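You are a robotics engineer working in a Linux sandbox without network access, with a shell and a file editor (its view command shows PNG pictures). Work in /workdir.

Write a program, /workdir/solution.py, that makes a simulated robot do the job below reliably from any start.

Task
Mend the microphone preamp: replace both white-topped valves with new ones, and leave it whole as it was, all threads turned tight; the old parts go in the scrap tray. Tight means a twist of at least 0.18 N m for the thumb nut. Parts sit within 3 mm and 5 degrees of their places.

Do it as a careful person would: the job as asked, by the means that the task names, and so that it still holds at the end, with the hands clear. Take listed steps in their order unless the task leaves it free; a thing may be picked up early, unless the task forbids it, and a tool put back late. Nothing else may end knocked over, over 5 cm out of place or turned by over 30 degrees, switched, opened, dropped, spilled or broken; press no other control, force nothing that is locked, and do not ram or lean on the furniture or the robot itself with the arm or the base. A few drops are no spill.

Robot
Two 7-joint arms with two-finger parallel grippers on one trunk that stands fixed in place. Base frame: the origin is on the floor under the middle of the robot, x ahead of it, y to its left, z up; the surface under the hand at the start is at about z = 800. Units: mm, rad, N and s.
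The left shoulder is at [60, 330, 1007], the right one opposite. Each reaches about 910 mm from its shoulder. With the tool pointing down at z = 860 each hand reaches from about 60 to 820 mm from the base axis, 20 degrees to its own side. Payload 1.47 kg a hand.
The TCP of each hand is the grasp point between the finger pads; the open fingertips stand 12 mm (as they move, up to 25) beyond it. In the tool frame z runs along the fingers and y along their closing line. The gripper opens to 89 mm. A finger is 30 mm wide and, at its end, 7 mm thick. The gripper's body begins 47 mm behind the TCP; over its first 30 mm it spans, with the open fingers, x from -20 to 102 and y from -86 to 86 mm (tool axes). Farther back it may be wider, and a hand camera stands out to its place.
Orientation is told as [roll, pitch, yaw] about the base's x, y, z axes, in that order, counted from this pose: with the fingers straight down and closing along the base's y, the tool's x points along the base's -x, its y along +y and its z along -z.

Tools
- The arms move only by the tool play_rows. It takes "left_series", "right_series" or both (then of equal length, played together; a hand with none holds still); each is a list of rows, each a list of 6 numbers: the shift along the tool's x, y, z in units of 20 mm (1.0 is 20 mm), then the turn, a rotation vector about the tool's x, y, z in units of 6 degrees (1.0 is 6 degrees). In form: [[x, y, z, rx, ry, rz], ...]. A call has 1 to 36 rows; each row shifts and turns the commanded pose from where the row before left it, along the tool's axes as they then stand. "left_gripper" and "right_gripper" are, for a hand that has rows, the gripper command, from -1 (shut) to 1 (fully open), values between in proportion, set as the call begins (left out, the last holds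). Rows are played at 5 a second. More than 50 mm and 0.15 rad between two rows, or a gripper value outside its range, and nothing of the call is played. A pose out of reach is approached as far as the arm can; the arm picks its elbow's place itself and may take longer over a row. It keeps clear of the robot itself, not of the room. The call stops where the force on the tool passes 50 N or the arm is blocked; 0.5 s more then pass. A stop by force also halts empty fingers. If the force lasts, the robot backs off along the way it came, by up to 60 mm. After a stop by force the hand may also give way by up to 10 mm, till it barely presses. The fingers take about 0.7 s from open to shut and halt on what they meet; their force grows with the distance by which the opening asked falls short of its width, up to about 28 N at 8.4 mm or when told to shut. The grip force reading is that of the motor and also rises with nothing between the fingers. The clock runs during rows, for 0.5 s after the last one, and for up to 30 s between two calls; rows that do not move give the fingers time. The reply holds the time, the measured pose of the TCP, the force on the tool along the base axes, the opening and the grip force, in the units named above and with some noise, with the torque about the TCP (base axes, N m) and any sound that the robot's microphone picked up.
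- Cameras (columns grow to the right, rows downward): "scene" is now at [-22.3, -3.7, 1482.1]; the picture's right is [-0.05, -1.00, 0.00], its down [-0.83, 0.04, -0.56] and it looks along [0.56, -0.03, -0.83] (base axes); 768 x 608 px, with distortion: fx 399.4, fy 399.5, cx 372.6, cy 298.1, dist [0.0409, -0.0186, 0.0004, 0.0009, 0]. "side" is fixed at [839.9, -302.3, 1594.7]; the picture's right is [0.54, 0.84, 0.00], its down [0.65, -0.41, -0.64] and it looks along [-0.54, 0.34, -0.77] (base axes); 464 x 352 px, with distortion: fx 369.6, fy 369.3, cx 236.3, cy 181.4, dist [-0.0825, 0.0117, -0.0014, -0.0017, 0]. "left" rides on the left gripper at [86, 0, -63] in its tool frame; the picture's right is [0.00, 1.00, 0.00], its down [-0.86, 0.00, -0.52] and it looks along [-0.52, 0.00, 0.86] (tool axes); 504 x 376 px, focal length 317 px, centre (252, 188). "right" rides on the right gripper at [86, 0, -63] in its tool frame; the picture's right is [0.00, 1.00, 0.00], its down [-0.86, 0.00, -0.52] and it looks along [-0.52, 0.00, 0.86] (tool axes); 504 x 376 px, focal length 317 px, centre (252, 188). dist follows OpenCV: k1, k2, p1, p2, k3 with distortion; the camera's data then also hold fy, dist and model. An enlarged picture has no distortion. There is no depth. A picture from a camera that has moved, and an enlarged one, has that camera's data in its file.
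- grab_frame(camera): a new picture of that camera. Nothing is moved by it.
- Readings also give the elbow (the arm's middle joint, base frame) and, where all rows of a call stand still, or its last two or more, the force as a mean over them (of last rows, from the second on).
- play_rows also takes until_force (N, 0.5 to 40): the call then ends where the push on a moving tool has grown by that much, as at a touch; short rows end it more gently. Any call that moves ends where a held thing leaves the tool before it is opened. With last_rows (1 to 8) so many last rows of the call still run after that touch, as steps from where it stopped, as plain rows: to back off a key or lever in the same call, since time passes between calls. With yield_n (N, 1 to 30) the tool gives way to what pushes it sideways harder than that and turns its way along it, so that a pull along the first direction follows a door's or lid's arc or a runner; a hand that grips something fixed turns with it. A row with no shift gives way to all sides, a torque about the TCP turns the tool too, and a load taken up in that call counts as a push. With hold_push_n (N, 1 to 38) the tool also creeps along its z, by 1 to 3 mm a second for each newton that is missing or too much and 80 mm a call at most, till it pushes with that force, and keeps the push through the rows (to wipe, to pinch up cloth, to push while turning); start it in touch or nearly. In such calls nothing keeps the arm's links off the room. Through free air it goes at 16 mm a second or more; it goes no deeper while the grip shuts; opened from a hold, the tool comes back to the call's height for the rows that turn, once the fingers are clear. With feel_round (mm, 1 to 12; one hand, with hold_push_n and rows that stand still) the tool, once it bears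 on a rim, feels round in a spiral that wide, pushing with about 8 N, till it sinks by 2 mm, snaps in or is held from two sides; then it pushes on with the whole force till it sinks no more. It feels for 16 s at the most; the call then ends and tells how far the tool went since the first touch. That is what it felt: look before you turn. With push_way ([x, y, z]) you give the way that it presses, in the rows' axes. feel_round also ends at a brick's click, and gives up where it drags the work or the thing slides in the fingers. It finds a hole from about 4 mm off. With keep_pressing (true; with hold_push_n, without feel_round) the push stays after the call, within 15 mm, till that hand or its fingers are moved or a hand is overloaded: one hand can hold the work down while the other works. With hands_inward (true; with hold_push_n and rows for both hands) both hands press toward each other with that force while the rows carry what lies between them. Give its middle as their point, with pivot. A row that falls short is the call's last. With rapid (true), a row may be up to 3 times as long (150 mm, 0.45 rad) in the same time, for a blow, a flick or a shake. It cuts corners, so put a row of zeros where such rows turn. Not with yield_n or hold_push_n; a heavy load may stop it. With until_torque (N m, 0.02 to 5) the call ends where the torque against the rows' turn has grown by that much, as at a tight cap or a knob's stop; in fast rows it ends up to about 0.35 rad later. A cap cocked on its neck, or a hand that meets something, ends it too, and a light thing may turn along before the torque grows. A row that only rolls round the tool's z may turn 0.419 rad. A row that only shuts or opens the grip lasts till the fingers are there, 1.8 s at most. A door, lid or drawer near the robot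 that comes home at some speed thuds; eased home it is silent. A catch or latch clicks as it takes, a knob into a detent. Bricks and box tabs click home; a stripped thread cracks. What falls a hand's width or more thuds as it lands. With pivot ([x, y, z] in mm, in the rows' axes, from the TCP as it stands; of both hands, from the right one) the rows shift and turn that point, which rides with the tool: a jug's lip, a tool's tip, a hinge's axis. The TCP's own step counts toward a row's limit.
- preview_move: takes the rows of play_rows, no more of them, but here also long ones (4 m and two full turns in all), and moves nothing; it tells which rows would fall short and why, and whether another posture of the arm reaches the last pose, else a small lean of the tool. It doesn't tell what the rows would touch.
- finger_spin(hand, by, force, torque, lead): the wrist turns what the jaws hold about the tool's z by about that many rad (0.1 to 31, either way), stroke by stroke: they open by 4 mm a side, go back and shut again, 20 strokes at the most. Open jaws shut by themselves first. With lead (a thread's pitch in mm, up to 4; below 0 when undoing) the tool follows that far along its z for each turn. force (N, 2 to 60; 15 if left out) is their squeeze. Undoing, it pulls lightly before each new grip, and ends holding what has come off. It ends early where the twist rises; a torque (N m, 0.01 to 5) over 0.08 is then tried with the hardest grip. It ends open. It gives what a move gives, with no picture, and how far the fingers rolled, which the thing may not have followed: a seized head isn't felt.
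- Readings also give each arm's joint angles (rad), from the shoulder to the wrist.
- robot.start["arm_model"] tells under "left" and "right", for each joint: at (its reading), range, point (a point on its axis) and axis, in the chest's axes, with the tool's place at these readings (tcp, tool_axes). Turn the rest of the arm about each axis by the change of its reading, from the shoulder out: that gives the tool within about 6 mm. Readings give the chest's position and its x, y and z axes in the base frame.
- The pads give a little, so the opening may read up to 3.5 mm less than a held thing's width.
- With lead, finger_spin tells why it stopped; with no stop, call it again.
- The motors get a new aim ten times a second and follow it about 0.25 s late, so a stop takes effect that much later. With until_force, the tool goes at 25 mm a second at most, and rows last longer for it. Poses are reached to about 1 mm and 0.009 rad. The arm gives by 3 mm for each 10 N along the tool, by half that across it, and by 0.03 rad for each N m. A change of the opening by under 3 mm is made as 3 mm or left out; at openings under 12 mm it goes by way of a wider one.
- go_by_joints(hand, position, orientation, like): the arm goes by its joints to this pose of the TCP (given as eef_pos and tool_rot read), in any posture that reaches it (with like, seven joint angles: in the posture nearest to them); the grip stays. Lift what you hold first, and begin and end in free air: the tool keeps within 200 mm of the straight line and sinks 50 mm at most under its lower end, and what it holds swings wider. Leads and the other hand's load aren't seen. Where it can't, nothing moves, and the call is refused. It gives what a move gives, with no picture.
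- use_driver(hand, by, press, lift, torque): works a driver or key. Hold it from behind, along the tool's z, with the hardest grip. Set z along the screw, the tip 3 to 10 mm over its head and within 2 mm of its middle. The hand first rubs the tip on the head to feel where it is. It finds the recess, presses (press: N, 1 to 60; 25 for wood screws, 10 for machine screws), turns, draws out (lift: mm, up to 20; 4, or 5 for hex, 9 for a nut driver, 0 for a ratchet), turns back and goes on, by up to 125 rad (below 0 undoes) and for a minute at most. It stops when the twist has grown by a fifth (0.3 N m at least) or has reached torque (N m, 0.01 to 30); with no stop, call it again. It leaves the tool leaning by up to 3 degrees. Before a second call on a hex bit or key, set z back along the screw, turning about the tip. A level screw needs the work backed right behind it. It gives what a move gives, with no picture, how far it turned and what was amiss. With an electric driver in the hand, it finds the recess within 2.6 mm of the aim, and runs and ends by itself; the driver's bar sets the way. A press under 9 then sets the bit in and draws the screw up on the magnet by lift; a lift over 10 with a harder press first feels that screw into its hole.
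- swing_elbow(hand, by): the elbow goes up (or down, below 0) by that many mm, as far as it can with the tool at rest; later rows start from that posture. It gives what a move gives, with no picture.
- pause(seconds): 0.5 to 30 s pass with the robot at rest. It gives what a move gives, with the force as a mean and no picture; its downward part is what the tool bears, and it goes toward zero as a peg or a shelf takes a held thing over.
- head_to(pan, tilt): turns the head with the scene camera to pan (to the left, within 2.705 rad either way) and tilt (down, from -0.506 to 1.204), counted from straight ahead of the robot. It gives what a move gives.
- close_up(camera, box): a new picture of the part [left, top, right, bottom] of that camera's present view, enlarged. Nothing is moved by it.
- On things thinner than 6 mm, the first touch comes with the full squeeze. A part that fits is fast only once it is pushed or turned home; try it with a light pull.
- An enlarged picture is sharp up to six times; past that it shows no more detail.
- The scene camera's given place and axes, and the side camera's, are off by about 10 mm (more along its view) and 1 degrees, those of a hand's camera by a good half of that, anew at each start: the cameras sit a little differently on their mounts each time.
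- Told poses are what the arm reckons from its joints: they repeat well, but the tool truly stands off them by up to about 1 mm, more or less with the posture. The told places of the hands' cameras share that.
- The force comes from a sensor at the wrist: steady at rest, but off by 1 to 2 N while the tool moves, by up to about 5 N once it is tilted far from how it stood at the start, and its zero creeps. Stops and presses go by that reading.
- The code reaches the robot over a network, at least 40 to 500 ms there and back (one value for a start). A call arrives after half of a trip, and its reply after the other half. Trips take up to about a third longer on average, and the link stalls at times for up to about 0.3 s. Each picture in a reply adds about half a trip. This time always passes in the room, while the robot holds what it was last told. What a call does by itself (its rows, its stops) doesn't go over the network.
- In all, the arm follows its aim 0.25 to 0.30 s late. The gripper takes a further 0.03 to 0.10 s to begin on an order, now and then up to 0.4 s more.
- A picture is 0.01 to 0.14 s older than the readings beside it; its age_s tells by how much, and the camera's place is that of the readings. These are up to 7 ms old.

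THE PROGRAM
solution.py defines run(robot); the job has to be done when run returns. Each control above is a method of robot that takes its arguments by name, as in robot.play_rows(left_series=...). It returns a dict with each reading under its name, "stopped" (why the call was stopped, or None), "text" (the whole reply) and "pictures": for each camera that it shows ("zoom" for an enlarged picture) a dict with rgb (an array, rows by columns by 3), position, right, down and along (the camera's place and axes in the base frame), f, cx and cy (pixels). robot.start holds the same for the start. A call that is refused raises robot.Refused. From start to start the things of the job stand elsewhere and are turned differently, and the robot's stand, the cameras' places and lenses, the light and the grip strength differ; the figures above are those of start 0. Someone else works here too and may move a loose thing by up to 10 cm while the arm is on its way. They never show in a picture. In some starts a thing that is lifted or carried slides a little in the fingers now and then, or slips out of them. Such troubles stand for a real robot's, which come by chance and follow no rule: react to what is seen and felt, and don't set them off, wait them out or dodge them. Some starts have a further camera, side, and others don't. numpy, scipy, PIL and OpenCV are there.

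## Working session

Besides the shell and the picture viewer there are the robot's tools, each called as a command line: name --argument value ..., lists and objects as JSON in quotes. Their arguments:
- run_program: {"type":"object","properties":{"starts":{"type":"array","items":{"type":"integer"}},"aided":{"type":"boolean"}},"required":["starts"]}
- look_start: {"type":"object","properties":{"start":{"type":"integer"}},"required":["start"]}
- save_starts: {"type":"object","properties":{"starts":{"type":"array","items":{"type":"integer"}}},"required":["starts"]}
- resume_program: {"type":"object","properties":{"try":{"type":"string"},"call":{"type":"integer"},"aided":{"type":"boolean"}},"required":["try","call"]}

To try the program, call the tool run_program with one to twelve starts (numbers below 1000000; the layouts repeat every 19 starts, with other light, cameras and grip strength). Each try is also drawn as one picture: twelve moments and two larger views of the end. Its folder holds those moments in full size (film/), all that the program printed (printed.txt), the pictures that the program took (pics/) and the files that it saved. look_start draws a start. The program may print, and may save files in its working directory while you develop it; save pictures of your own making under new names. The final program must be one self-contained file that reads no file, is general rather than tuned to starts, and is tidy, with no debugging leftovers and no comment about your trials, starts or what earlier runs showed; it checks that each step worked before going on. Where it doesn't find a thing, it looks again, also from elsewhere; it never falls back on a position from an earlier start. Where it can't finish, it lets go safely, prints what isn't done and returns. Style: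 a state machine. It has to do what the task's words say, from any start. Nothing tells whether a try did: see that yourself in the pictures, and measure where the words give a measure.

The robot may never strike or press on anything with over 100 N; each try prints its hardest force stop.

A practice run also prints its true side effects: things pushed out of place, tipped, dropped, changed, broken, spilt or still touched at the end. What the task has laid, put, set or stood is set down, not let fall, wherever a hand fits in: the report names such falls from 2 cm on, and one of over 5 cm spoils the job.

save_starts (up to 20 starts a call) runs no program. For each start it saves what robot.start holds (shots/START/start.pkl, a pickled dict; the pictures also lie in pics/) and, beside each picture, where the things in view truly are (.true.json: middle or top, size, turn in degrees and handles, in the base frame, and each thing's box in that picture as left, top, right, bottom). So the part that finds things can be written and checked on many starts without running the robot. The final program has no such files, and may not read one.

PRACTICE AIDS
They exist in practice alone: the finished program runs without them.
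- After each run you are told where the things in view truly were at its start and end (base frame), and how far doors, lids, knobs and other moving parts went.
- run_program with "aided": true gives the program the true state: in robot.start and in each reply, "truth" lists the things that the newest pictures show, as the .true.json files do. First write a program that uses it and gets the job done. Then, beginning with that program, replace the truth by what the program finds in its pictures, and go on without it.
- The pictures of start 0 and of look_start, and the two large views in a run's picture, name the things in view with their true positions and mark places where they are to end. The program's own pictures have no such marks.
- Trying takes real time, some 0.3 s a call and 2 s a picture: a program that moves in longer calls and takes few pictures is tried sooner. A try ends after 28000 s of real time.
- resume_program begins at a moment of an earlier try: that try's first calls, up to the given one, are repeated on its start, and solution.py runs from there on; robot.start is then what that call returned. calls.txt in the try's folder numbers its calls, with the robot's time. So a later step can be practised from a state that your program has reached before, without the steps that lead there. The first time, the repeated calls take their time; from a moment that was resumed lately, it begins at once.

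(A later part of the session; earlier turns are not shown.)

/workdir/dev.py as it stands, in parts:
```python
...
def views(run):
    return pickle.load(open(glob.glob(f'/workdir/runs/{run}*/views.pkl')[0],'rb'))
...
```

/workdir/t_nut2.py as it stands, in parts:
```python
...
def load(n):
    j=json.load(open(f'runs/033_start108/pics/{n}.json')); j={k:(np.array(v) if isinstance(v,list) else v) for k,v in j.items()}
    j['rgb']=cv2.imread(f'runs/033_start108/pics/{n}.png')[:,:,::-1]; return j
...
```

```bash
cd /workdir && cat > t_seat.py <<'E'
from dev import *
from collections import Counter
C=Counter()
for f in sorted(glob.glob('runs/0[23][0-9]_*/views.pkl')):
    if int(f[5:8]) not in (22,28,34,39): continue
    vs=pickle.load(open(f,'rb'))
    ins=[d for d in vs if d['state']=='inspect' and d.get('truth')]
    if not ins: continue
    T=ins[-1]['truth']
    for t in T:
        if 'silver' in t['name'] and abs(t['centre'][2]-884)<8:
            C[(t['centre'][2],t['tilt'],tuple(t['foot_top_z']))]+=1
            if t['tilt']>1 or t['centre'][2]!=884: print(f,t)
print(C)
E
python t_seat.py; grep -c "heard: snap" runs/028_*/log.txt runs/039_*/log.txt | tr '\n' ' '; echo; grep -h "n=18\|n=36" runs/028_*/log.txt runs/039_*/log.txt | sed 's/el \[[^]]*\]//; s/q \[.*//' | awk '{print $6,$7,$8,$9,$10,$14,$15,$16,$17,$18}' | head -50; sed -n 195,330p runs/033_start105/calls.txt | tr '\n' ';' | sed 's/ s play_rows//g'
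```

```text
runs/022_start53/views.pkl {'name': 'silver-topped valve', 'centre': [382.0, -36.0, 884.0], 'size': [22.0, 22.0, 60.0], 'yaw': 164.0, 'tilt': 2, 'foot_top_z': [854.0, 915.0]}
runs/028_start91/views.pkl {'name': 'silver-topped valve', 'centre': [480.0, -39.0, 884.0], 'size': [22.0, 22.0, 60.0], 'yaw': 133.0, 'tilt': 3, 'foot_top_z': [854.0, 915.0]}
Counter({(884.0, 0, (854.0, 914.0)): 101, (884.0, 1, (854.0, 914.0)): 6, (884.0, 2, (854.0, 915.0)): 1, (884.0, 3, (854.0, 915.0)): 1, (884.0, 1, (854.0, 915.0)): 1})
runs/028_start80/log.txt:2 runs/028_start81/log.txt:2 runs/028_start83/log.txt:2 runs/028_start88/log.txt:2 runs/028_start90/log.txt:2 runs/028_start91/log.txt:2 runs/028_start92/log.txt:2 runs/028_start93/log.txt:2 runs/028_start94/log.txt:2 runs/028_start95/log.txt:2 runs/028_start96/log.txt:2 runs/028_start97/log.txt:2 runs/039_start112/log.txt:2 runs/039_start113/log.txt:2 runs/039_start114/log.txt:2 runs/039_start115/log.txt:2 runs/039_start116/log.txt:2 runs/039_start117/log.txt:2 runs/039_start118/log.txt:2 runs/039_start119/log.txt:2 runs/039_start120/log.txt:1 runs/039_start121/log.txt:2 
n=18 way=[0.0019999986666669333, -0.0029999895000130256, 0.9999935000130417] n=1 w 21.8 F [-0.4, 0.1,
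n=18 way=[-0.001999998666666934, -0.004999969166737709, 0.9999855000517083] n=1 w 21.8 F [0.5, 0.0,
n=18 way=[0.0019999986666669333, -2.517054601212978e-19, 0.9999980000006666] n=1 w 21.6 F [0.4, 0.4,
n=18 way=[-0.0049999791666927055, 0.008999766002245191, 0.9999470008056613] n=1 w 21.6 F [-2.1, -1.1,
n=18 way=[-0.006999942833473391, 0.003999891334003366, 0.9999675003067071] n=1 w 21.5 F [0.3, -0.5,
n=18 way=[-0.010999778168008751, 0.003999747336427352, 0.9999315011047002] n=1 w 21.5 F [0.8, -0.5,
n=18 way=[-0.0029999955000020247, 3.673934886533943e-19, 0.9999955000033749] n=1 w 21.6 F [-0.4, -1.3,
n=18 way=[0.001999998666666933, -0.002999989500013026, 0.9999935000130418] n=1 w 21.6 F [-0.9, -1.2,
n=18 way=[-0.0, -0.0, 1.0] n=1 w 21.6 F [0.8, -0.2,
n=18 way=[3.7078162044241154e-19, 0.002999995500002025, 0.9999955000033748] n=1 w 20.8 F [-1.8, 0.1,
n=18 way=[-0.003999989333341866, -0.001999982666698933, 0.9999900000273332] n=1 w 21.6 F [-0.3, 0.9,
n=18 way=[4.966336769481015e-19, 0.003999989333341866, 0.9999920000106663] n=1 w 20.8 F [-2.9, 0.1,
n=18 way=[0.0009999998333333417, -1.220411430303292e-19, 0.9999995000000418] n=1 w 21.6 F [1.2, -0.3,
n=18 way=[-0.0009999998333333417, 0.001999997666667684, 0.9999975000017085] n=1 w 20.8 F [-1.1, -1.6,
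n=18 way=[-0.0069999428334733904, 0.00499985666770333, 0.9999630004323311] n=1 w 21.1 F [-1.3, 0.2,
n=18 way=[5.987683210732987e-19, 0.004999979166692708, 0.9999875000260418] n=1 w 21.6 F [0.0, 0.8,
n=18 way=[-0.004999979166692709, -0.006999855334370263, 0.9999630004323313] n=1 w 20.8 F [-1.6, -0.4,
n=18 way=[-0.0, -0.0, 1.0] n=1 w 21.6 F [-0.9, -0.1,
n=18 way=[-8.538576267337471e-19, -0.006999942833473391, 0.9999755001000415] n=1 w 21.5 F [-0.5, -0.3,
n=18 way=[0.004999979166692707, 0.0019999736667356827, 0.9999855000517083] n=1 w 21.5 F [-0.3, 0.1,
n=18 way=[0.003999989333341866, -0.0019999826666989334, 0.9999900000273333] n=1 w 21.3 F [-1.8, 0.0,
n=18 way=[0.008999878500492072, -0.004999776668903323, 0.9999470008056615] n=1 w 21.7 F [-1.6, -0.1,
n=18 way=[-0.0, -0.0, 0.9999999999999999] n=1 w 21.1 F [-1.0, 0.2,
n=18 way=[0.0019999986666669324, -0.0019999946666709335, 0.9999960000053333] n=1 w 20.8 F [1.8, -1.6,
n=18 n=1 [372.3, 13.0, 906.6] [-1.8, -2.7, 18.8] heard: snap
n=18 n=1 [468.4, 10.3, 909.7] [0.0, -1.5, 15.9] heard: snap
n=18 n=1 [494.4, -104.3, 910.1] [0.0, 0.4, 17.3] heard: snap
n=18 n=1 [592.9, -96.6, 910.0] [0.2, 0.4, 17.7] heard: snap
n=18 n=1 [359.2, -42.9, 906.6] [0.0, -0.7, 16.4] heard: snap
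n=18 n=1 [454.4, -42.8, 905.7] [-1.9, 0.3, 19.1] heard: snap
n=18 n=1 [487.7, -94.0, 907.2] [-0.8, -0.5, 17.9] heard: snap
n=18 n=1 [584.6, -94.2, 909.2] [0.8, -0.7, 17.5] heard: snap
n=18 n=1 [511.0, -3.6, 909.1] [-0.6, 0.7, 18.5] heard: snap
n=18 n=1 [605.9, -7.9, 908.3] [-1.2, 0.2, 18.2] heard: snap
n=18 n=1 [459.1, -45.2, 907.4] [1.4, -0.9, 16.3] heard: snap
n=18 n=1 [556.1, -33.8, 907.5] [0.7, -0.6, 16.5] heard: snap
n=18 n=1 [382.1, -32.3, 907.1] [0.6, 0.7, 16.1] heard: snap
n=18 n=1 [478.8, -34.2, 907.7] [-1.3, -0.5, 17.8] heard: snap
n=18 n=1 [346.5, 61.7, 907.2] [0.5, -0.7, 16.8] heard: snap
n=18 n=1 [443.0, 58.0, 906.8] [0.4, 0.5, 15.8] heard: snap
n=18 n=1 [387.3, -143.7, 908.6] [-0.9, 0.9, 17.6] heard: snap
n=18 n=1 [487.6, -94.1, 910.1] [-1.5, -0.1, 17.9] heard: snap
n=18 n=1 [584.5, -94.0, 906.8] [-1.6, 2.2, 18.0] heard: snap
195 573.0;196 574.2;197 575.4;198 578.0;199 580.1;200 581.9;201 584.6;202 586.8;203 589.0;204 591.3;205 593.5;206 594.7;207 596.0;208 598.4;209 600.5;210 602.5;211 604.3;212 605.7 s swing_elbow;213 607.3;214 608.5;215 611.9;216 614.0;217 615.6;218 617.6;219 620.4;220 622.5;221 624.6;222 626.6;223 631.4 s go_by_joints;224 633.4;225 635.5;226 637.5;227 638.9 s swing_elbow;228 640.7;229 641.0 s close_up;230 643.4;231 644.8;232 650.1;233 651.9;234 653.1;235 654.3;236 655.5;237 658.2;238 660.0;239 663.4;240 665.8;241 668.7;242 671.1;243 672.7;244 674.5;245 678.2;246 680.0;247 681.9;248 682.1 s close_up;249 686.0;250 688.0;251 690.2;252 692.0;253 693.2;254 694.5;255 697.1;256 698.9;257 700.7;258 703.5;259 704.9 s swing_elbow;260 706.7;261 708.5;262 709.7;263 714.4;264 715.8;265 717.4;266 719.1;267 721.4;268 723.4;269 725.4;270 726.8 s go_by_joints;271 729.2;272 731.2;273 733.3;274 733.6 s close_up;275 737.2;276 739.4;277 741.7;278 743.9;279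 745.1;280 746.3;281 749.0;282 750.8;283 752.7;284 755.5;285 757.7;286 759.7;287 761.8;288 763.8;289 765.8;290 767.1;291 769.6;292 771.6;293 773.6;294 775.4;295 777.0;296 778.2;297 781.7;298 783.7;299 785.3;300 787.3;301 790.0;302 792.8;303 794.9;304 796.9;305 802.4 s go_by_joints;306 804.5;307 806.6;308 808.4;309 810.2;310 810.5 s close_up;311 812.9;312 814.3;313 815.5;314 820.5;315 822.2;316 823.5;317 824.7;318 826.0;319 828.4;320 830.1;321 833.6;322 836.0;323 838.8;324 841.2;325 842.9;326 844.8;327 847.2;328 848.7 s swing_elbow;329 850.5;330 852.3;
```

```bash
cd /workdir && ls && wc -l src/*.py && cat build.sh && cat src/a_base.py
```

```text
benches.pkl
build.sh
dev.py
ed.py
ex_drop.py
ex_elbow.py
ex_flip.py
ex_inject.py
ex_nut.py
ex_shelf.py
ex_survey.py
held.py
lg.py
lib0.py
lib1.py
lib2.py
log.txt
lying.pkl
maps.py
matches.pkl
mkb.py
mont.py
old
ortho.py
picks.py
pics
plan.py
presses.py
resume.txt
runs
shots
solution.py
src
st.py
start0
stress.py
summ.py
t.py
t10.py
t2.py
t3.py
t4.py
t5.py
t6.py
t7.py
t8.py
t9.py
t_114.py
t_match.py
t_nut.py
t_nut2.py
t_nut3.py
t_seat.py
v
z_dev.py
  254 src/a_base.py
  313 src/b_see.py
  296 src/c_hand.py
  175 src/d_bench.py
  501 src/e_work.py
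  580 src/f_job.py
 2119 total
#!/bin/sh
cd /workdir
if [ "$1" = final ]; then cat src/[a-g]_*.py > solution.py; else cat src/[a-g]_*.py z_dev.py > solution.py; fi
python -c "import solution"
"""Replace the white-topped valves of the microphone preamp.

The job is a state machine (class Job). Lengths are in mm, angles in rad, forces in N.
"""
import itertools
from collections import Counter
from contextlib import contextmanager, suppress
from dataclasses import dataclass, replace

import cv2
import numpy as np
from scipy import ndimage
from scipy.optimize import least_squares, minimize
from scipy.spatial.transform import Rotation

DEG = np.pi / 180
UP = np.array([0.0, 0.0, 1.0])
NO_POINTS = np.zeros((0, 3))

# Sizes of the things; the heights are counted from the floor.
TABLE = 800.0
CHASSIS_TOP = TABLE + 52
GUARD_SIZE = np.array([185.0, 51.0, 75.0])
GUARD_TOP = CHASSIS_TOP + GUARD_SIZE[2]
STUD_TOP = GUARD_TOP + 11
GUARD_PERCH = 13.5
NUT_RADIUS, NUT_HEIGHT, NUT_PITCH = 13.5, 15.0, 1.0
NUT_TOP = GUARD_TOP + NUT_HEIGHT
HUB_RADIUS, HUB_HEIGHT = 8.7, 4.5
VALVE_RADIUS, VALVE_LENGTH = 11.0, 60.0
VALVE_FOOT = CHASSIS_TOP + 2
VALVE_TOP = VALVE_FOOT + VALVE_LENGTH
SOCKET_TOP = VALVE_FOOT + 7.2
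SOCKETS = (-69.0, -27.0, 27.0, 69.0)
TRAY_SIZE = np.array([125.0, 80.0, 30.0])
TRAY_FLOOR = TABLE + 3
HOLDER_SIZE = np.array([100.0, 45.0, 16.0])
NUT_SIZE = np.array([2 * NUT_RADIUS, 2 * NUT_RADIUS, NUT_HEIGHT])
LYING_VALVE = np.array([VALVE_LENGTH, 2 * VALVE_RADIUS, 2 * VALVE_RADIUS])
STANDING_VALVE = LYING_VALVE[::-1]
NUT_CIRCLES, SOCKET_CIRCLES, GUARD_CIRCLES = (13.1, 3.5), (13.0, 6.8), (4.4,)
CLUTTER_TOP = TABLE + 66
STAND_FRONT = 216.0


# ---------------------------------------------------------------- geometry

def unit(vector):
    return np.asarray(vector, float) / np.linalg.norm(vector)


def wrap(angle, period=2 * np.pi):
    return (angle + period / 2) % period - period / 2


def heading(angle):
    return np.array([np.cos(angle), np.sin(angle), 0.0])


def bearing(vector):
    return float(np.arctan2(vector[1], vector[0]))


def at(place, z):
    return np.array([place[0], place[1], z], float)


def turn(rotvec):
    return Rotation.from_rotvec(rotvec).as_matrix()


def rotvec_of(matrix):
    return Rotation.from_matrix(matrix).as_rotvec()


def angle_between(axes, other):
    return float(np.linalg.norm(rotvec_of(axes.T @ other)))


def frame(z, x):
    """Axes with the given z, and their x as near as can be to the given one."""
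    z = unit(z)
    x = unit(x - z * np.dot(x, z))
    return np.stack([x, np.cross(z, x), z], axis=1)


def downward(side, lean=0.0, toward=0.0):
    """Tool axes: fingers down, camera on the given side, then the fingers leaned toward a bearing."""
    return turn(-lean * heading(toward + np.pi / 2)) @ frame(-UP, heading(side))


def circle(radius, z=0.0, count=36):
    angles = np.linspace(0, 2 * np.pi, count, endpoint=False)
    return np.stack([radius * np.cos(angles), radius * np.sin(angles), np.full(count, z)], axis=1)


def corners(size):
    """Corners of a box that stands on the origin."""
    return np.array(list(itertools.product((-0.5, 0.5), (-0.5, 0.5), (0.0, 1.0)))) * size


def rolled(size):
    """The size of a box after a quarter turn about its length."""
    return size[[0, 2, 1]]


def lattice(size, step=12.0):
    """Points throughout a box that stands on the origin."""
    shares = [np.linspace(low, low + 1, int(np.ceil(length / step)) + 1) for low, length in zip((-0.5, -0.5, 0), size)]
    return np.array(list(itertools.product(*shares))) * size


@dataclass
class Spot:
    """Where a thing is on the bench, and how it is turned about the vertical."""
    x: float
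    y: float
    yaw: float = 0.0

    @property
    def xy(self):
        return np.array([self.x, self.y])

    def turned_to(self, yaw):
        return Spot(self.x, self.y, yaw)

    def point(self, along=0.0, across=0.0, z=0.0):
        return self.carry(np.array([along, across, z]))

    def carry(self, points):
        """From the thing's own axes to the base frame."""
        c, s = np.cos(self.yaw), np.sin(self.yaw)
        return points @ np.array([[c, s, 0], [-s, c, 0], [0, 0, 1]]) + [self.x, self.y, 0.0]

    def own(self, points):
        """From the base frame to the thing's own axes."""
        c, s = np.cos(self.yaw), np.sin(self.yaw)
        return (points - [self.x, self.y, 0.0]) @ np.array([[c, -s, 0], [s, c, 0], [0, 0, 1]])

    def gap(self, other):
        return float(np.linalg.norm(self.xy - other.xy))


class Grid:
    """A rectangle of the bench in square cells; the first index runs along x."""

    def __init__(self, low, high, step):
        self.low, self.step = np.array(low[:2], float), step
        self.x, self.y = np.meshgrid(np.arange(low[0], high[0], step), np.arange(low[1], high[1], step),
                                     indexing="ij")
        self.shape = self.x.shape

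    @classmethod
    def around(cls, middle, reach, step):
        return cls(np.asarray(middle[:2]) - reach, np.asarray(middle[:2]) + reach + step / 2, step)

    def points(self, z):
        return np.stack([self.x, self.y, np.full(self.shape, z)], axis=-1)

    def place(self, index):
        return self.low + np.asarray(index) * self.step

    def cells(self, points):
        index = np.rint((points[..., :2] - self.low) / self.step).astype(int)
        return index[..., 0].clip(0, self.shape[0] - 1), index[..., 1].clip(0, self.shape[1] - 1)

    def read(self, values, points):
        return values[self.cells(points)]

    def distance_from(self, marked):
        return ndimage.distance_transform_edt(~marked) * self.step if marked.any() else np.full(self.shape, 1e3)

    def offsets(self, reach):
        """The level offsets of a square kernel's cells from its middle."""
        count = int(np.ceil(reach / self.step))
        return np.stack(np.mgrid[-count:count + 1, -count:count + 1, 0:1], axis=-1)[:, :, 0] * self.step

    def disc(self, radius, hole=0.0):
        """A round kernel."""
        distance = np.linalg.norm(self.offsets(radius), axis=-1)
        return ((distance <= radius) & (distance >= hole)).astype(np.uint8)

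    def beyond(self, size, yaw, reach):
        """A kernel that tells how far its cells lie outside a rectangle (below 0: inside)."""
        own = Spot(0, 0, yaw).own(self.offsets(np.linalg.norm(size[:2]) / 2 + 1.5 * reach))
        return (abs(own) - size / 2)[..., :2].max(axis=-1)


class View:
    """A picture with its camera.

    The mount corrects the camera's place and turn, in its own axes; blinds are convex bodies in its way."""

    def __init__(self, picture, mount=np.zeros(6), blinds=()):
        self.picture, self.blinds = picture, list(blinds)
        self.rgb = np.asarray(picture["rgb"], np.float32)
        axes = np.stack([picture["right"], picture["down"], picture["along"]], axis=1)
        self.origin = picture["position"] + axes @ mount[:3]
        self.axes = axes @ turn(mount[3:])
        self.focal = np.array([picture["f"], picture.get("fy", picture["f"])], float)
        self.centre = np.array([picture["cx"], picture["cy"]], float)
        self.dist = picture.get("dist")

    def project(self, points):
        local = (np.asarray(points, float) - self.origin) @ self.axes
        flat = local[..., :2] / np.maximum(local[..., 2:], 1.0)
        if self.dist is not None:
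            k1, k2, p1, p2, k3 = self.dist
            x, y = flat[..., 0], flat[..., 1]
            r2 = np.minimum(x * x + y * y, 2.0)
            gain = 1 + k1 * r2 + k2 * r2 ** 2 + k3 * r2 ** 3
            flat = np.stack([x * gain + 2 * p1 * x * y + p2 * (r2 + 2 * x * x),
                             y * gain + p1 * (r2 + 2 * y * y) + 2 * p2 * x * y], axis=-1)
        return flat * self.focal + self.centre - 0.5

    def covers(self, points, border=2):
        pixels = self.project(points)
        return ((pixels >= border) & (pixels <= np.array(self.rgb.shape[1::-1]) - 1 - border)).all(axis=-1)

    def pixel_size(self, point):
        return np.linalg.norm(point - self.origin) / self.focal[0]

    def sample(self, points, image=None):
        """The picture (or an image of its size) at a two-dimensional array of points."""
        pixels = self.project(points).astype(np.float32)
        return cv2.remap(self.rgb if image is None else image, pixels[..., 0], pixels[..., 1],
                         cv2.INTER_LINEAR, borderMode=cv2.BORDER_REPLICATE)

    def plan(self, grid, z):
        """The picture as a plan of the level at height z."""
        points = grid.points(z)
        ratio = grid.step / self.pixel_size(points[grid.shape[0] // 2, grid.shape[1] // 2])
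        return self.sample(points, cv2.GaussianBlur(self.rgb, (0, 0), 0.4 * ratio) if ratio > 1.5 else None)

    def onto(self, points, z):
        """Where the lines of sight through the points meet the level at height z."""
        rays = points - self.origin
        return self.origin + rays * ((z - self.origin[2]) / rays[..., 2:])

    def shadow(self, grid, body, z):
        """The cells at height z that a convex body hides."""
        body = body[body[:, 2] < self.origin[2] - 10]
        mask = np.zeros(grid.shape, np.uint8)
        if len(body) > 2:
            cells = np.clip((self.onto(body, z)[:, 1::-1] - grid.low[::-1]) / grid.step, -2e4, 2e4)
            cv2.fillConvexPoly(mask, cv2.convexHull(np.rint(cells).astype(np.int32)), 1)
        return mask > 0

    def shows(self, grid, z, bodies=()):
        """The cells at height z that are in the picture, and hidden neither by blinds nor by these bodies."""
        cells = self.covers(grid.points(z))
        for body in [*self.blinds, *bodies]:
            cells &= ~self.shadow(grid, body, z)
        return cells
```

```bash
cd /workdir && cat src/f_job.py
```

```text
# ---------------------------------------------------------------- the job

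OLD_VALVES = 2
TIGHT = 0.27
NUT_SEAT = 3.5
MOST_STEPS, MOST_SETBACKS, MOST_SETBACKS_IN_A_STATE = 300, 30, 10


class Job:
    """The state machine. Each state is a method that does one step, checks it and names the next state."""

    def __init__(self, robot):
        self.link = Link(robot)
        self.bench = Bench()
        self.hands = self.left, self.right = [Worker(self.link, name, self.bench) for name in ("left", "right")]
        self.setbacks = Counter()
        self.trouble = None
        self.opened = self.room_made = self.guard_rolled = self.nut_upended = False
        self.threaded = True
        self.refitted = set()
        self.scrapped = self.strays = 0

    def run(self):
        state = self.locate
        for count in itertools.count():
            state = self.step(self.give_up if count == MOST_STEPS else state)
            if state is None:
                return

    def step(self, state):
        try:
            return state()
        except Exception as trouble:
            print(f"{state.__name__}: {trouble}")
            self.trouble = trouble
            self.setbacks[state.__name__] += 1
        if state == self.give_up:
            return None
        if sum(self.setbacks.values()) > MOST_SETBACKS or self.setbacks[state.__name__] > MOST_SETBACKS_IN_A_STATE:
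            return self.give_up
        return self.recover

    # ---- what there is to do

    def other(self, hand):
        return self.right if hand is self.left else self.left

    def use(self, hand):
        self.other(hand).park()
        return hand

    def holder(self):
        return next((hand for hand in self.hands if hand.load is not None), None)

    def held(self):
        return Counter(hand.load.name for hand in self.hands if hand.load is not None)

    def sockets(self, *contents):
        return [along for along, content in self.bench.sockets.items() if content in contents]

    def valves_done(self):
        return len(self.sockets("sound")) == len(SOCKETS)

    def pulled(self):
        return 0 if self.sockets("unseen") else OLD_VALVES - len(self.sockets("old"))

    def lacking(self):
        """The things that are needed, and whose places are not known."""
        valves = OLD_VALVES if self.sockets("unseen") else len(self.sockets("old", "empty"))
        wanted = Counter({"nut": 1, "guard": 1, "tray": 1, "stray valve": self.strays,
                          "valve": valves - self.held()["upright valve"]})
        return wanted - Counter(thing.name for thing in self.bench.things) - self.held()

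    def decide(self):
        bench = self.bench
        if not self.opened and not bench.all("nut"):
            return self.locate
        if self.lacking():
            return self.survey
        if self.holder() is not None:
            return self.state_for_load(self.holder())
        if bench.all("stray valve"):
            return self.fetch_valve
        if self.valves_done():
            if "guard" not in self.refitted:
                return self.fetch_guard
            return self.finish if "nut" in self.refitted else self.fetch_nut
        if bench.one("nut").foot > TABLE:
            return self.fetch_nut
        if bench.one("guard").foot > TABLE:
            return self.fetch_guard
        states = {"unseen": self.inspect, "old": self.pull, "loose": self.reseat, "empty": self.fetch_valve,
                  "new": self.inspect}
        return next(state for content, state in states.items() if self.sockets(content))

    def state_for_load(self, hand):
        """A load that may not sit true in the fingers is put down and taken afresh."""
        name, true = hand.load.name, hand.sits_true
        if name == "nut":
            ready = true and "guard" in self.refitted and hand.grip.lean < 15 * DEG and not self.nut_upended
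            return self.screw_on if ready else self.stow_nut
        if name == "guard":
            return self.fit_guard if true and self.valves_done() and self.takes_home(hand.grip) else self.stow_guard
        if name == "valve":
            return self.hand_over if true and hand.grip.frees_top and hand in self.givers() else self.lay_aside
        if name == "upright valve":
            return self.insert if true else self.regrip
        return self.scrap if true or name == "old valve" else self.lay_aside

    def recover(self):
        if all(hand.aim is None for hand in self.hands):
            for hand in self.hands:
                hand.shunned.clear()
        for hand in self.hands:
            hand.withdraw()
        if not isinstance(self.trouble, Missing):
            return self.decide
        self.bench.guard_fell |= isinstance(self.trouble, Slipped) and self.trouble.name == "guard"
        self.bench.forget(self.trouble.name)
        return self.inspect if self.opened else self.decide

    def give_up(self):
        for hand in self.hands:
            with suppress(Trouble):
                hand.withdraw()
        for hand in self.hands:
            if hand.load is not None:
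                with suppress(Trouble):
                    self.use(hand).put(plan_stand(self.bench, hand.load, [hand.grip], NO_POINTS)[1])
        return self.finish

    def finish(self):
        for hand in sorted(self.hands, key=lambda hand: hand.parked):
            with suppress(Trouble):
                hand.park()
        tasks = {"the new valves are not both in their sockets": self.valves_done(),
                 "the old valves are not both in the scrap tray": self.scrapped >= OLD_VALVES,
                 "the guard is not back on": "guard" in self.refitted or not self.opened,
                 "the thumb nut is not back on and tight": "nut" in self.refitted or not self.opened}
        undone = [task for task, done in tasks.items() if not done]
        print("Not done: " + "; ".join(undone) + "." if undone else "The preamp is mended.")

    # ---- finding the work

    def locate(self):
        """Find the preamp by its brass nut; on a later try, with the hands aside and the head turned."""
        tries = sum(self.setbacks.values())
        if tries:
            for hand in self.hands:
                hand.park()
            self.link.call("head_to", pan=0.2 * (tries % 3 - 1), tilt=0.9)
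        for camera in ("scene", "side"):
            if camera in self.link.robot.start["pictures"]:
                nut = spot_nut(View(self.link.picture(camera)), Grid((STAND_FRONT, -450), (850, 450), 1.5), GUARD_TOP)
                if nut is not None:
                    self.bench.stud = nut
                    return self.calibrate
        raise Trouble("the preamp is not in sight")

    def calibrate(self):
        bench = self.bench
        by_right, by_left = (self.use(hand).calibrate() for hand in (self.right, self.left))
        self.right.bias = at(by_right.xy - by_left.xy, 0)
        self.right.sync()
        bench.stud, _ = find_guard_turn(self.left.view(by_left.point(z=GUARD_TOP), 105), by_left.turned_to(0))
        bench.things = [self.guard_at_home(), bench.on_preamp("nut", NUT_SIZE, foot=GUARD_TOP)]
        return self.decide

    def survey(self):
        """Look the bench over, line by line, till nothing is lacking."""
        hand, bench, views = self.use(self.left), self.bench, []
        for aside in (40, -70, 150):
            views += [hand.look_down(np.array([x, bench.stud.y + aside, TABLE]), 350, side=-15 * DEG)
                      for x in range(300, 821, 130)]
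            bench.forget("tray", "holder", "valve", "stray valve")
            self.confirm_valves(hand, bench.read(views, ["holder", *self.lacking()], self.strays > 0))
            bench.sort_out_clutter()
            if not self.lacking():
                return self.decide
        self.strays = len(bench.all("stray valve"))
        for name in self.lacking():
            raise Missing(name, "is not in sight")
        return self.decide

    def confirm_valves(self, hand, spots):
        """Look closely at the spots that may hold a valve, till none is lacking."""
        names = ("valve", "stray valve") if self.pulled() > self.scrapped else ("valve",)
        for spot in spots[:8]:
            if any(name in self.lacking() for name in names):
                view = hand.look_down(spot.point(z=TABLE + VALVE_RADIUS), 300, 50)
                valve, match = max((lying_valve(view, spot, name) for name in names), key=lambda pair: pair[1])
                apart = all(valve.spot.gap(other.spot) > 15 for other in self.bench.things)
                if match > VALVE_SHOWS and apart and valve.name in self.lacking():
                    self.bench.things.append(valve)

    def inspect(self):
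        """Look down on the preamp: for a lost guard or nut and, with the guard off, at what the sockets hold."""
        bench, lacking = self.bench, self.lacking()
        distance = 230 + 15 * (self.setbacks["inspect"] % 3)
        view = self.use(self.left).look_down(bench.stud.point(z=VALVE_TOP), distance, 105)
        if "guard" in lacking and find_guard_turn(view, bench.stud, span=10 * DEG)[1] > GUARD_SHOWS:
            bench.things.append(self.guard_at_home())
        spot = find_nut(view, bench.stud.xy, 90, GUARD_TOP) if "nut" in lacking else None
        if spot is not None and self.guard_at_home().level_distance(spot.point()) == 0:
            perched = spot.gap(bench.stud) < 8 and not self.threaded
            bench.things.append(Thing("nut", NUT_SIZE, spot, STUD_TOP if perched else GUARD_TOP))
        if any(guard.foot == TABLE for guard in bench.all("guard")):
            self.note_sockets({along: read_socket(view, self.seated(along).spot) for along in SOCKETS})
        return self.check_tray if self.pulled() > self.scrapped and bench.all("tray") else self.decide

    def note_sockets(self, seen):
        sockets = self.bench.sockets
        if self.sockets("unseen"):
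            if Counter(seen.values()) != {"old": OLD_VALVES, "sound": len(SOCKETS) - OLD_VALVES}:
                raise Trouble("the white-topped valves cannot be told from the others")
            sockets.update(seen)
        for along in self.sockets("old", "empty", "loose", "new"):
            if seen[along] == "empty":
                sockets[along] = "empty"
            elif sockets[along] == "new":
                sockets[along] = "sound"
            elif sockets[along] == "empty" and self.holder() is None:
                sockets[along] = "old" if self.pulled() > self.scrapped else "loose"

    def look_in_tray(self, hand):
        """Find the tray anew, past the hand's load, and note the scrap in it. Tells how many valves that is."""
        tray = self.bench.one("tray")
        view = hand.look_down(tray.top - 70 * heading(hand.outward(tray.top)), 300)
        box = find_box([(view, redness(view.rgb))], Grid.around(tray.top, 110, 2.0), [TRAY_SIZE])
        if box is None:
            raise Missing("tray")
        _, tray.spot = box
        self.bench.scrap, count = read_tray(view, tray.spot)
        return count

    def check_tray(self):
        self.scrapped = min(self.look_in_tray(self.use(self.left)), self.pulled())
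        self.strays = self.pulled() - self.scrapped - self.held()["old valve"]
        return self.decide

    def workroom(self):
        """Points that things put aside should keep away from: tray, holder, and valves with the hands at them."""
        points = [NO_POINTS] + [box.points() for box in self.bench.all("tray") + self.bench.all("holder")]
        for valve in self.bench.all("valve"):
            points.append(valve.points())
            grip = lying_grip(self.givers(), valve, HANDING_GRIPS) or lying_grip(self.hands, valve, SIDE_GRIPS[:200])
            if grip is not None:
                place, axes = grip.way_in(valve)
                points.append(hand_points(grip.opening) @ axes.T + place)
        return np.vstack(points)

    def pass_on(self, giver, thing, grip, poses):
        """The other hand takes the giver's load, which is that thing to it, with that grip."""
        taker = self.other(self.use(giver))
        giver_pose, (place, axes) = plan_meeting(giver, grip, poses)
        giver.travel(*giver_pose)
        giver.settle(*giver_pose)
        taker.travel(place - axes[:, 2] * 100, axes, min(grip.opening + 8, FULL_OPENING))
        taker.settle(place - axes[:, 2] * 45, step=20.0)
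        if taker.feel(place, 4.0):
            raise Trouble(f"the fingers met something on the way to the {giver.load.name}")
        taker.close_on(thing, grip)
        giver.let_go(giver.grip.width + 18, 70.0)

    # ---- the nut

    def fetch_nut(self):
        bench, nut = self.bench, self.bench.one("nut")
        grip = choose_nut_grip(self.hands, nut)
        hand = self.use(grip.hand)
        hand.hover(nut.top, grip.pose(nut)[1])
        view = hand.view(nut.top, 35)
        spot = find_nut(view, nut.spot.xy, 20, nut.foot)
        if spot is None:
            raise Missing("nut")
        hub = None if self.threaded else find_hub(view, spot.point(z=nut.top[2]))
        nut.spot, self.nut_upended = (hub or spot).turned_to(nut.spot.yaw), hub is not None
        if self.nut_upended and hub_grip(self.hands, nut):
            return self.turn_nut_over
        if not self.opened:
            bench.stud = spot.turned_to(bench.stud.yaw)
        hand.reach_round(nut, grip)
        self.opened = True
        if self.threaded and nut.foot > TABLE:
            hand.spin(-31, "come off")
        hand.close_on(nut, grip)
        hand.lift_off(20.0, 8.0)
        self.threaded = False
        return self.decide

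    def turn_nut_over(self):
        """Pass a nut that fell on its head to the other hand, which takes it from the opposite side."""
        nut = self.bench.one("nut")
        grip = hub_grip(self.hands, nut)
        giver, taker = self.use(grip.hand), self.other(grip.hand)
        giver.reach_round(nut, grip)
        giver.feel(giver.place - UP * 5, slowly=5.0)
        giver.close_on(nut, grip)
        giver.lift_off(20.0, 8.0)
        self.pass_on(giver, nut, *nut_offer(giver, taker))
        self.nut_upended = taker.sits_true = False
        return self.decide

    def stow_nut(self):
        hand, guard, keep_free = self.use(self.holder()), self.bench.one("guard"), self.workroom()
        if not self.valves_done() and guard.foot > TABLE:
            keep_free = np.vstack([keep_free, self.plan_guard_stand(guard, self.home_grips())[1].points()])
        hand.load.spot = hand.load.spot.turned_to(bearing(hand.axes[:, 0]))
        leans = NUT_LEANS[:2] if hand.grip.lean < 5 * DEG else [np.arcsin(hand.grip.axes[2, 0])]
        grips = [replace(nut_grip(hand, 0, lean), width=hand.grip.width) for lean in leans]
        hand.grip, placed = plan_stand(self.bench, hand.load, grips, keep_free,
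                                       lambda placed: not self.nut_upended or hub_grip(self.hands, placed))
        hand.put(placed)
        return self.decide

    def screw_on(self):
        hand, stud = self.use(self.holder()), self.bench.stud
        side = bearing(hand.grip.axes[:, 0])
        nut = Thing("nut", NUT_SIZE, stud.turned_to(hand.outward(stud.xy) - side), STUD_TOP)
        hand.travel_over(*hand.grip.pose(nut))
        height = hand.mate(*hand.grip.pose(nut), 2.0)
        if height - hand.press([STILL] * 10, 5, yield_n=1)[0] < NUT_SEAT:
            raise Trouble("the nut does not sit on the stud")
        hand.load, self.threaded = None, True
        self.bench.things.append(replace(nut, foot=GUARD_TOP))
        hand.play([STILL] * 3, hand.grip.opening)
        hand.settle(*nut_grip(hand, side).pose(nut.raised(-4)))
        tight, turned = hand.spin(31, "torque asked for", torque=TIGHT)
        hand.let_go(hand.grip.opening)
        if not tight or turned < 25:
            raise Trouble("the nut did not run down its thread and turn tight")
        self.refitted.add("nut")
        return self.decide

    # ---- the guard

    def guard_at_home(self):
        return self.bench.on_preamp("guard", GUARD_SIZE)

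    def takes_home(self, grip):
        return grip.lifts(self.guard_at_home(), 70)

    def home_grips(self):
        return [grip for grip in guard_grips(self.hands) if self.takes_home(grip)]

    def plan_guard_stand(self, guard, grips):
        home_grips = self.home_grips()

        def suits(placed):
            return (any(grip.lifts(placed) and grip.fits(placed, guard) for grip in home_grips)
                    and not (self.bench.guard_fell and rolling_grip(self.hands, placed) is None))

        return plan_stand(self.bench, guard, grips, self.workroom(), suits)

    def choose_guard_grip(self, guard):
        if guard.foot > TABLE:
            return self.plan_guard_stand(guard, self.home_grips())[0]
        for grip in self.home_grips() + guard_grips(self.hands):
            if grip.lifts(guard) and grip.fits(guard):
                return grip
        raise Missing("guard", "is out of the hands' reach")

    def fetch_guard(self):
        guard = self.bench.one("guard")
        if self.bench.guard_fell and guard.foot == TABLE:
            return self.check_guard
        grip = self.choose_guard_grip(guard)
        hand = self.use(grip.hand)
        if guard.foot == TABLE:
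            hand.hover(guard.top, grip.pose(guard)[1], 110)
            spot = hand.sight_guard(guard)
            if spot is None:
                raise Missing("guard")
            guard.spot = spot
        self.bench.guard_fell = False
        hand.take(guard, grip)
        hand.lift_off(30.0, 10.0)
        if guard.foot > TABLE:
            hand.lift(68.0, 20.0)
        return self.decide

    def check_guard(self):
        """See whether a guard that fell stands upright; seen at a slant, only then is its hole in the middle."""
        hand, guard = self.use(self.left), self.bench.one("guard")
        upright = replace(guard, size=GUARD_SIZE)
        hand.look_down(upright.top - 90 * heading(hand.outward(upright.top)), 230)
        spot = hand.sight_guard(upright)
        if spot is None:
            return self.roll_guard
        guard.size, guard.spot = GUARD_SIZE, spot
        self.bench.guard_fell = self.guard_rolled = False
        return self.decide

    def roll_guard(self):
        """Give a fallen guard a quarter turn about its length from hand to hand, each time the same way round."""
        guard = self.bench.one("guard")
        if not self.guard_rolled and rolling_grip(self.hands, guard) is None:
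            guard.spot.yaw += np.pi
        grip = rolling_grip(self.hands, guard)
        if grip is None:
            raise Missing("guard", "is out of the hands' reach")
        giver, taker = self.use(grip.hand), self.other(grip.hand)
        giver.take(guard, grip)
        giver.lift_off(30.0, 10.0)
        self.pass_on(giver, replace(guard, size=rolled(guard.size)), *guard_offer(giver, taker))
        self.guard_rolled, taker.sits_true = True, False
        return self.decide

    def stow_guard(self):
        hand = self.use(self.holder())
        hand.put(self.plan_guard_stand(hand.load, [hand.grip])[1])
        return self.decide

    def fit_guard(self):
        hand, bench, guard = self.use(self.holder()), self.bench, self.guard_at_home()
        perched, axes = hand.grip.pose(guard.raised(GUARD_PERCH))
        hand.travel_over(perched, axes, 85.0)
        hand.go(perched + UP * 57, axes)
        if hand.feel(perched + UP * 20, 4.0):
            raise Trouble("the guard does not go over the valves")
        height = hand.mate(perched, axes, 2.0)
        if height - hand.press([STILL] * 10, 5, yield_n=1)[0] < 0.7 * GUARD_PERCH:
            raise Trouble("the guard does not go down over the stud")
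        bench.things.append(guard)
        hand.let_go(hand.grip.opening, 45.0)
        view = self.use(self.left).look_down(guard.top, 220, 105)
        spot, strength = find_guard_turn(view, bench.stud, span=10 * DEG)
        if strength < GUARD_SHOWS or abs(spot.yaw - bench.stud.yaw) > 3 * DEG:
            raise Trouble("the guard does not sit straight")
        self.refitted.add("guard")
        return self.decide

    # ---- the valves

    def seated(self, along, name="upright valve"):
        return self.bench.on_preamp(name, STANDING_VALVE, along, foot=VALVE_FOOT)

    def hands_at(self, along):
        return [hand for hand in self.hands if top_grip(hand).lifts(self.seated(along), 22)]

    def givers(self):
        """The hands whose other hand reaches the next socket to fill."""
        takers = self.hands_at((self.sockets("empty") or SOCKETS[-1:])[0])
        return [hand for hand in self.hands if self.other(hand) in takers]

    def pull(self):
        along = self.sockets("old")[0]
        hand = next((hand for hand in self.hands_at(along) if plan_lay_down(hand) is not None), None)
        if hand is None:
            raise Trouble("no hand gets from the old valve to the tray")
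        self.use(hand).take(self.seated(along, "old valve"), top_grip(hand))
        hand.go(hand.place + UP * 22, step=1.5)
        self.bench.sockets[along] = "empty"
        return self.decide

    def scrap(self):
        hand = self.use(self.holder())
        self.look_in_tray(hand)
        pose = plan_lay_down(hand) if hand.load.name == "old valve" else plan_flat_in_tray(hand.grip)
        if pose is None:
            raise Trouble("the old valve cannot be laid in the tray")
        hand.set_down(*pose)
        hand.let_go(TRAY_OPENING if hand.load.name == "old valve" else hand.grip.opening, 50.0)
        return self.check_tray

    def plan_pick(self, valves, hands, tight=False):
        """A valve and a grip on it, or None. Best is a grip from which the valve can be handed over."""
        givers = [hand for hand in self.givers() if hand in hands]
        choices = [(givers, HANDING_GRIPS), (givers, SIDE_GRIPS),
                   ([hand for hand in hands if hand not in givers], SIDE_GRIPS), (hands, TIGHT_GRIPS * tight)]
        for (able, grips), valve in itertools.product(choices, valves):
            grip = lying_grip(able, valve, grips)
            if grip is not None:
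                return valve, grip
        return None

    def to_fetch(self):
        return self.bench.all("stray valve") or self.bench.all("valve")

    def fetch_valve(self):
        pick = self.plan_pick(self.to_fetch(), self.hands, tight=self.room_made)
        if pick is None and not self.room_made:
            return self.make_room
        if pick is None:
            raise Trouble("no hand gets at the valve")
        valve, grip = pick
        hand = self.use(grip.hand)
        view = hand.look_down(valve.spot.point(z=TABLE + VALVE_RADIUS), 280, 50)
        seen, match = lying_valve(view, valve.spot, valve.name)
        if match < VALVE_SHOWS - 0.05:
            raise Missing(valve.name)
        valve.spot = seen.spot
        pick = self.plan_pick([valve], [hand], tight=self.room_made)
        if pick is not None:
            hand.take(*pick)
            hand.lift(25.0)
        return self.decide

    def make_room(self):
        """Slide the empty holder a little, if that lets the fingers at a valve; then look at the bench anew."""
        bench, valves, self.room_made = self.bench, self.to_fetch(), True
        slide = plan_slide(bench, self.hands,
                           lambda: any(lying_grip(self.hands, valve, SIDE_GRIPS[:200]) for valve in valves))
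        if slide is not None:
            grip, shift = slide
            hand = self.use(grip.hand)
            try:
                hand.reach_round(bench.one("holder"), grip)
                hand.play([STILL] * 4, 0.0)
                hand.feel(hand.place + shift + UP, 8.0)
                hand.let_go(grip.opening)
            finally:
                bench.forget(valves[0].name)
        return self.decide

    def lay_aside(self):
        """Lay the valve where a hand can take it by its pins' end."""
        hand, givers = self.use(self.holder()), self.givers()
        grips = HANDING_GRIPS if self.setbacks["lay_aside"] else HANDING_GRIPS[:60]
        hand.put(plan_stand(self.bench, hand.load, [hand.grip], self.workroom(),
                            lambda placed: lying_grip(givers, placed, grips))[1])
        return self.decide

    def hand_over(self):
        giver = self.holder()
        self.pass_on(giver, self.seated(SOCKETS[0]), *valve_offer(giver, self.other(giver)))
        return self.decide

    def regrip(self):
        """Stand the valve on the bench, and grip it afresh with the hand turned crosswise."""
        hand = self.use(self.holder())
        valve, crosswise = hand.load, top_grip(hand, np.pi / 2)
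        grip, placed = plan_stand(self.bench, valve, [hand.grip], self.workroom(),
                                  lambda placed: crosswise.lifts(placed) and crosswise.fits(placed))
        hand.set_down(*grip.pose(placed))
        hand.load = None
        hand.play([STILL] * 3, 44.0)
        hand.go(*crosswise.pose(placed))
        hand.close_on(valve, grip)
        hand.lift(25.0)
        return self.decide

    def insert(self):
        hand, along = self.use(self.holder()), self.sockets("empty")[0]
        home, axes = hand.grip.pose(self.seated(along))
        hand.travel_over(self.bench.stud.point(along, 50, home[2]), axes, 45.0)
        rim = at(home, SOCKET_TOP)
        ring, roundness = find_circle(hand.view(rim, 30), rim, SOCKET_CIRCLES, 6)
        place = at(ring.xy if roundness > 0.5 else home, SOCKET_TOP + TOP_HOLD)
        hand.travel_over(place, axes)
        hand.mate(place, axes, 0.8)
        return self.push_home(hand, along)

    def reseat(self):
        """Take a valve that has dropped into a socket out again, to put it in properly."""
        along = self.sockets("loose")[0]
        hand = self.use(self.hands_at(along)[0])
        hand.take(self.seated(along), top_grip(hand))
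        hand.go(hand.place + UP * 22, step=1.5)
        hand.sits_true, self.bench.sockets[along] = False, "empty"
        return self.decide

    def push_home(self, hand, along):
        for force in (18, 36):
            _, reply = hand.press([STILL] * 10, force, yield_n=1)
            if "snap" in reply["text"]:
                break
        else:
            if not hand.feel(hand.place + UP * 4, slowly=4.0):
                raise Trouble("the valve does not go home")
            hand.press([STILL] * 10, 36, yield_n=1)
        self.bench.sockets[along] = "new"
        hand.let_go(36.0, 45.0)
        return self.decide


def run(robot):
    Job(robot).run()
```

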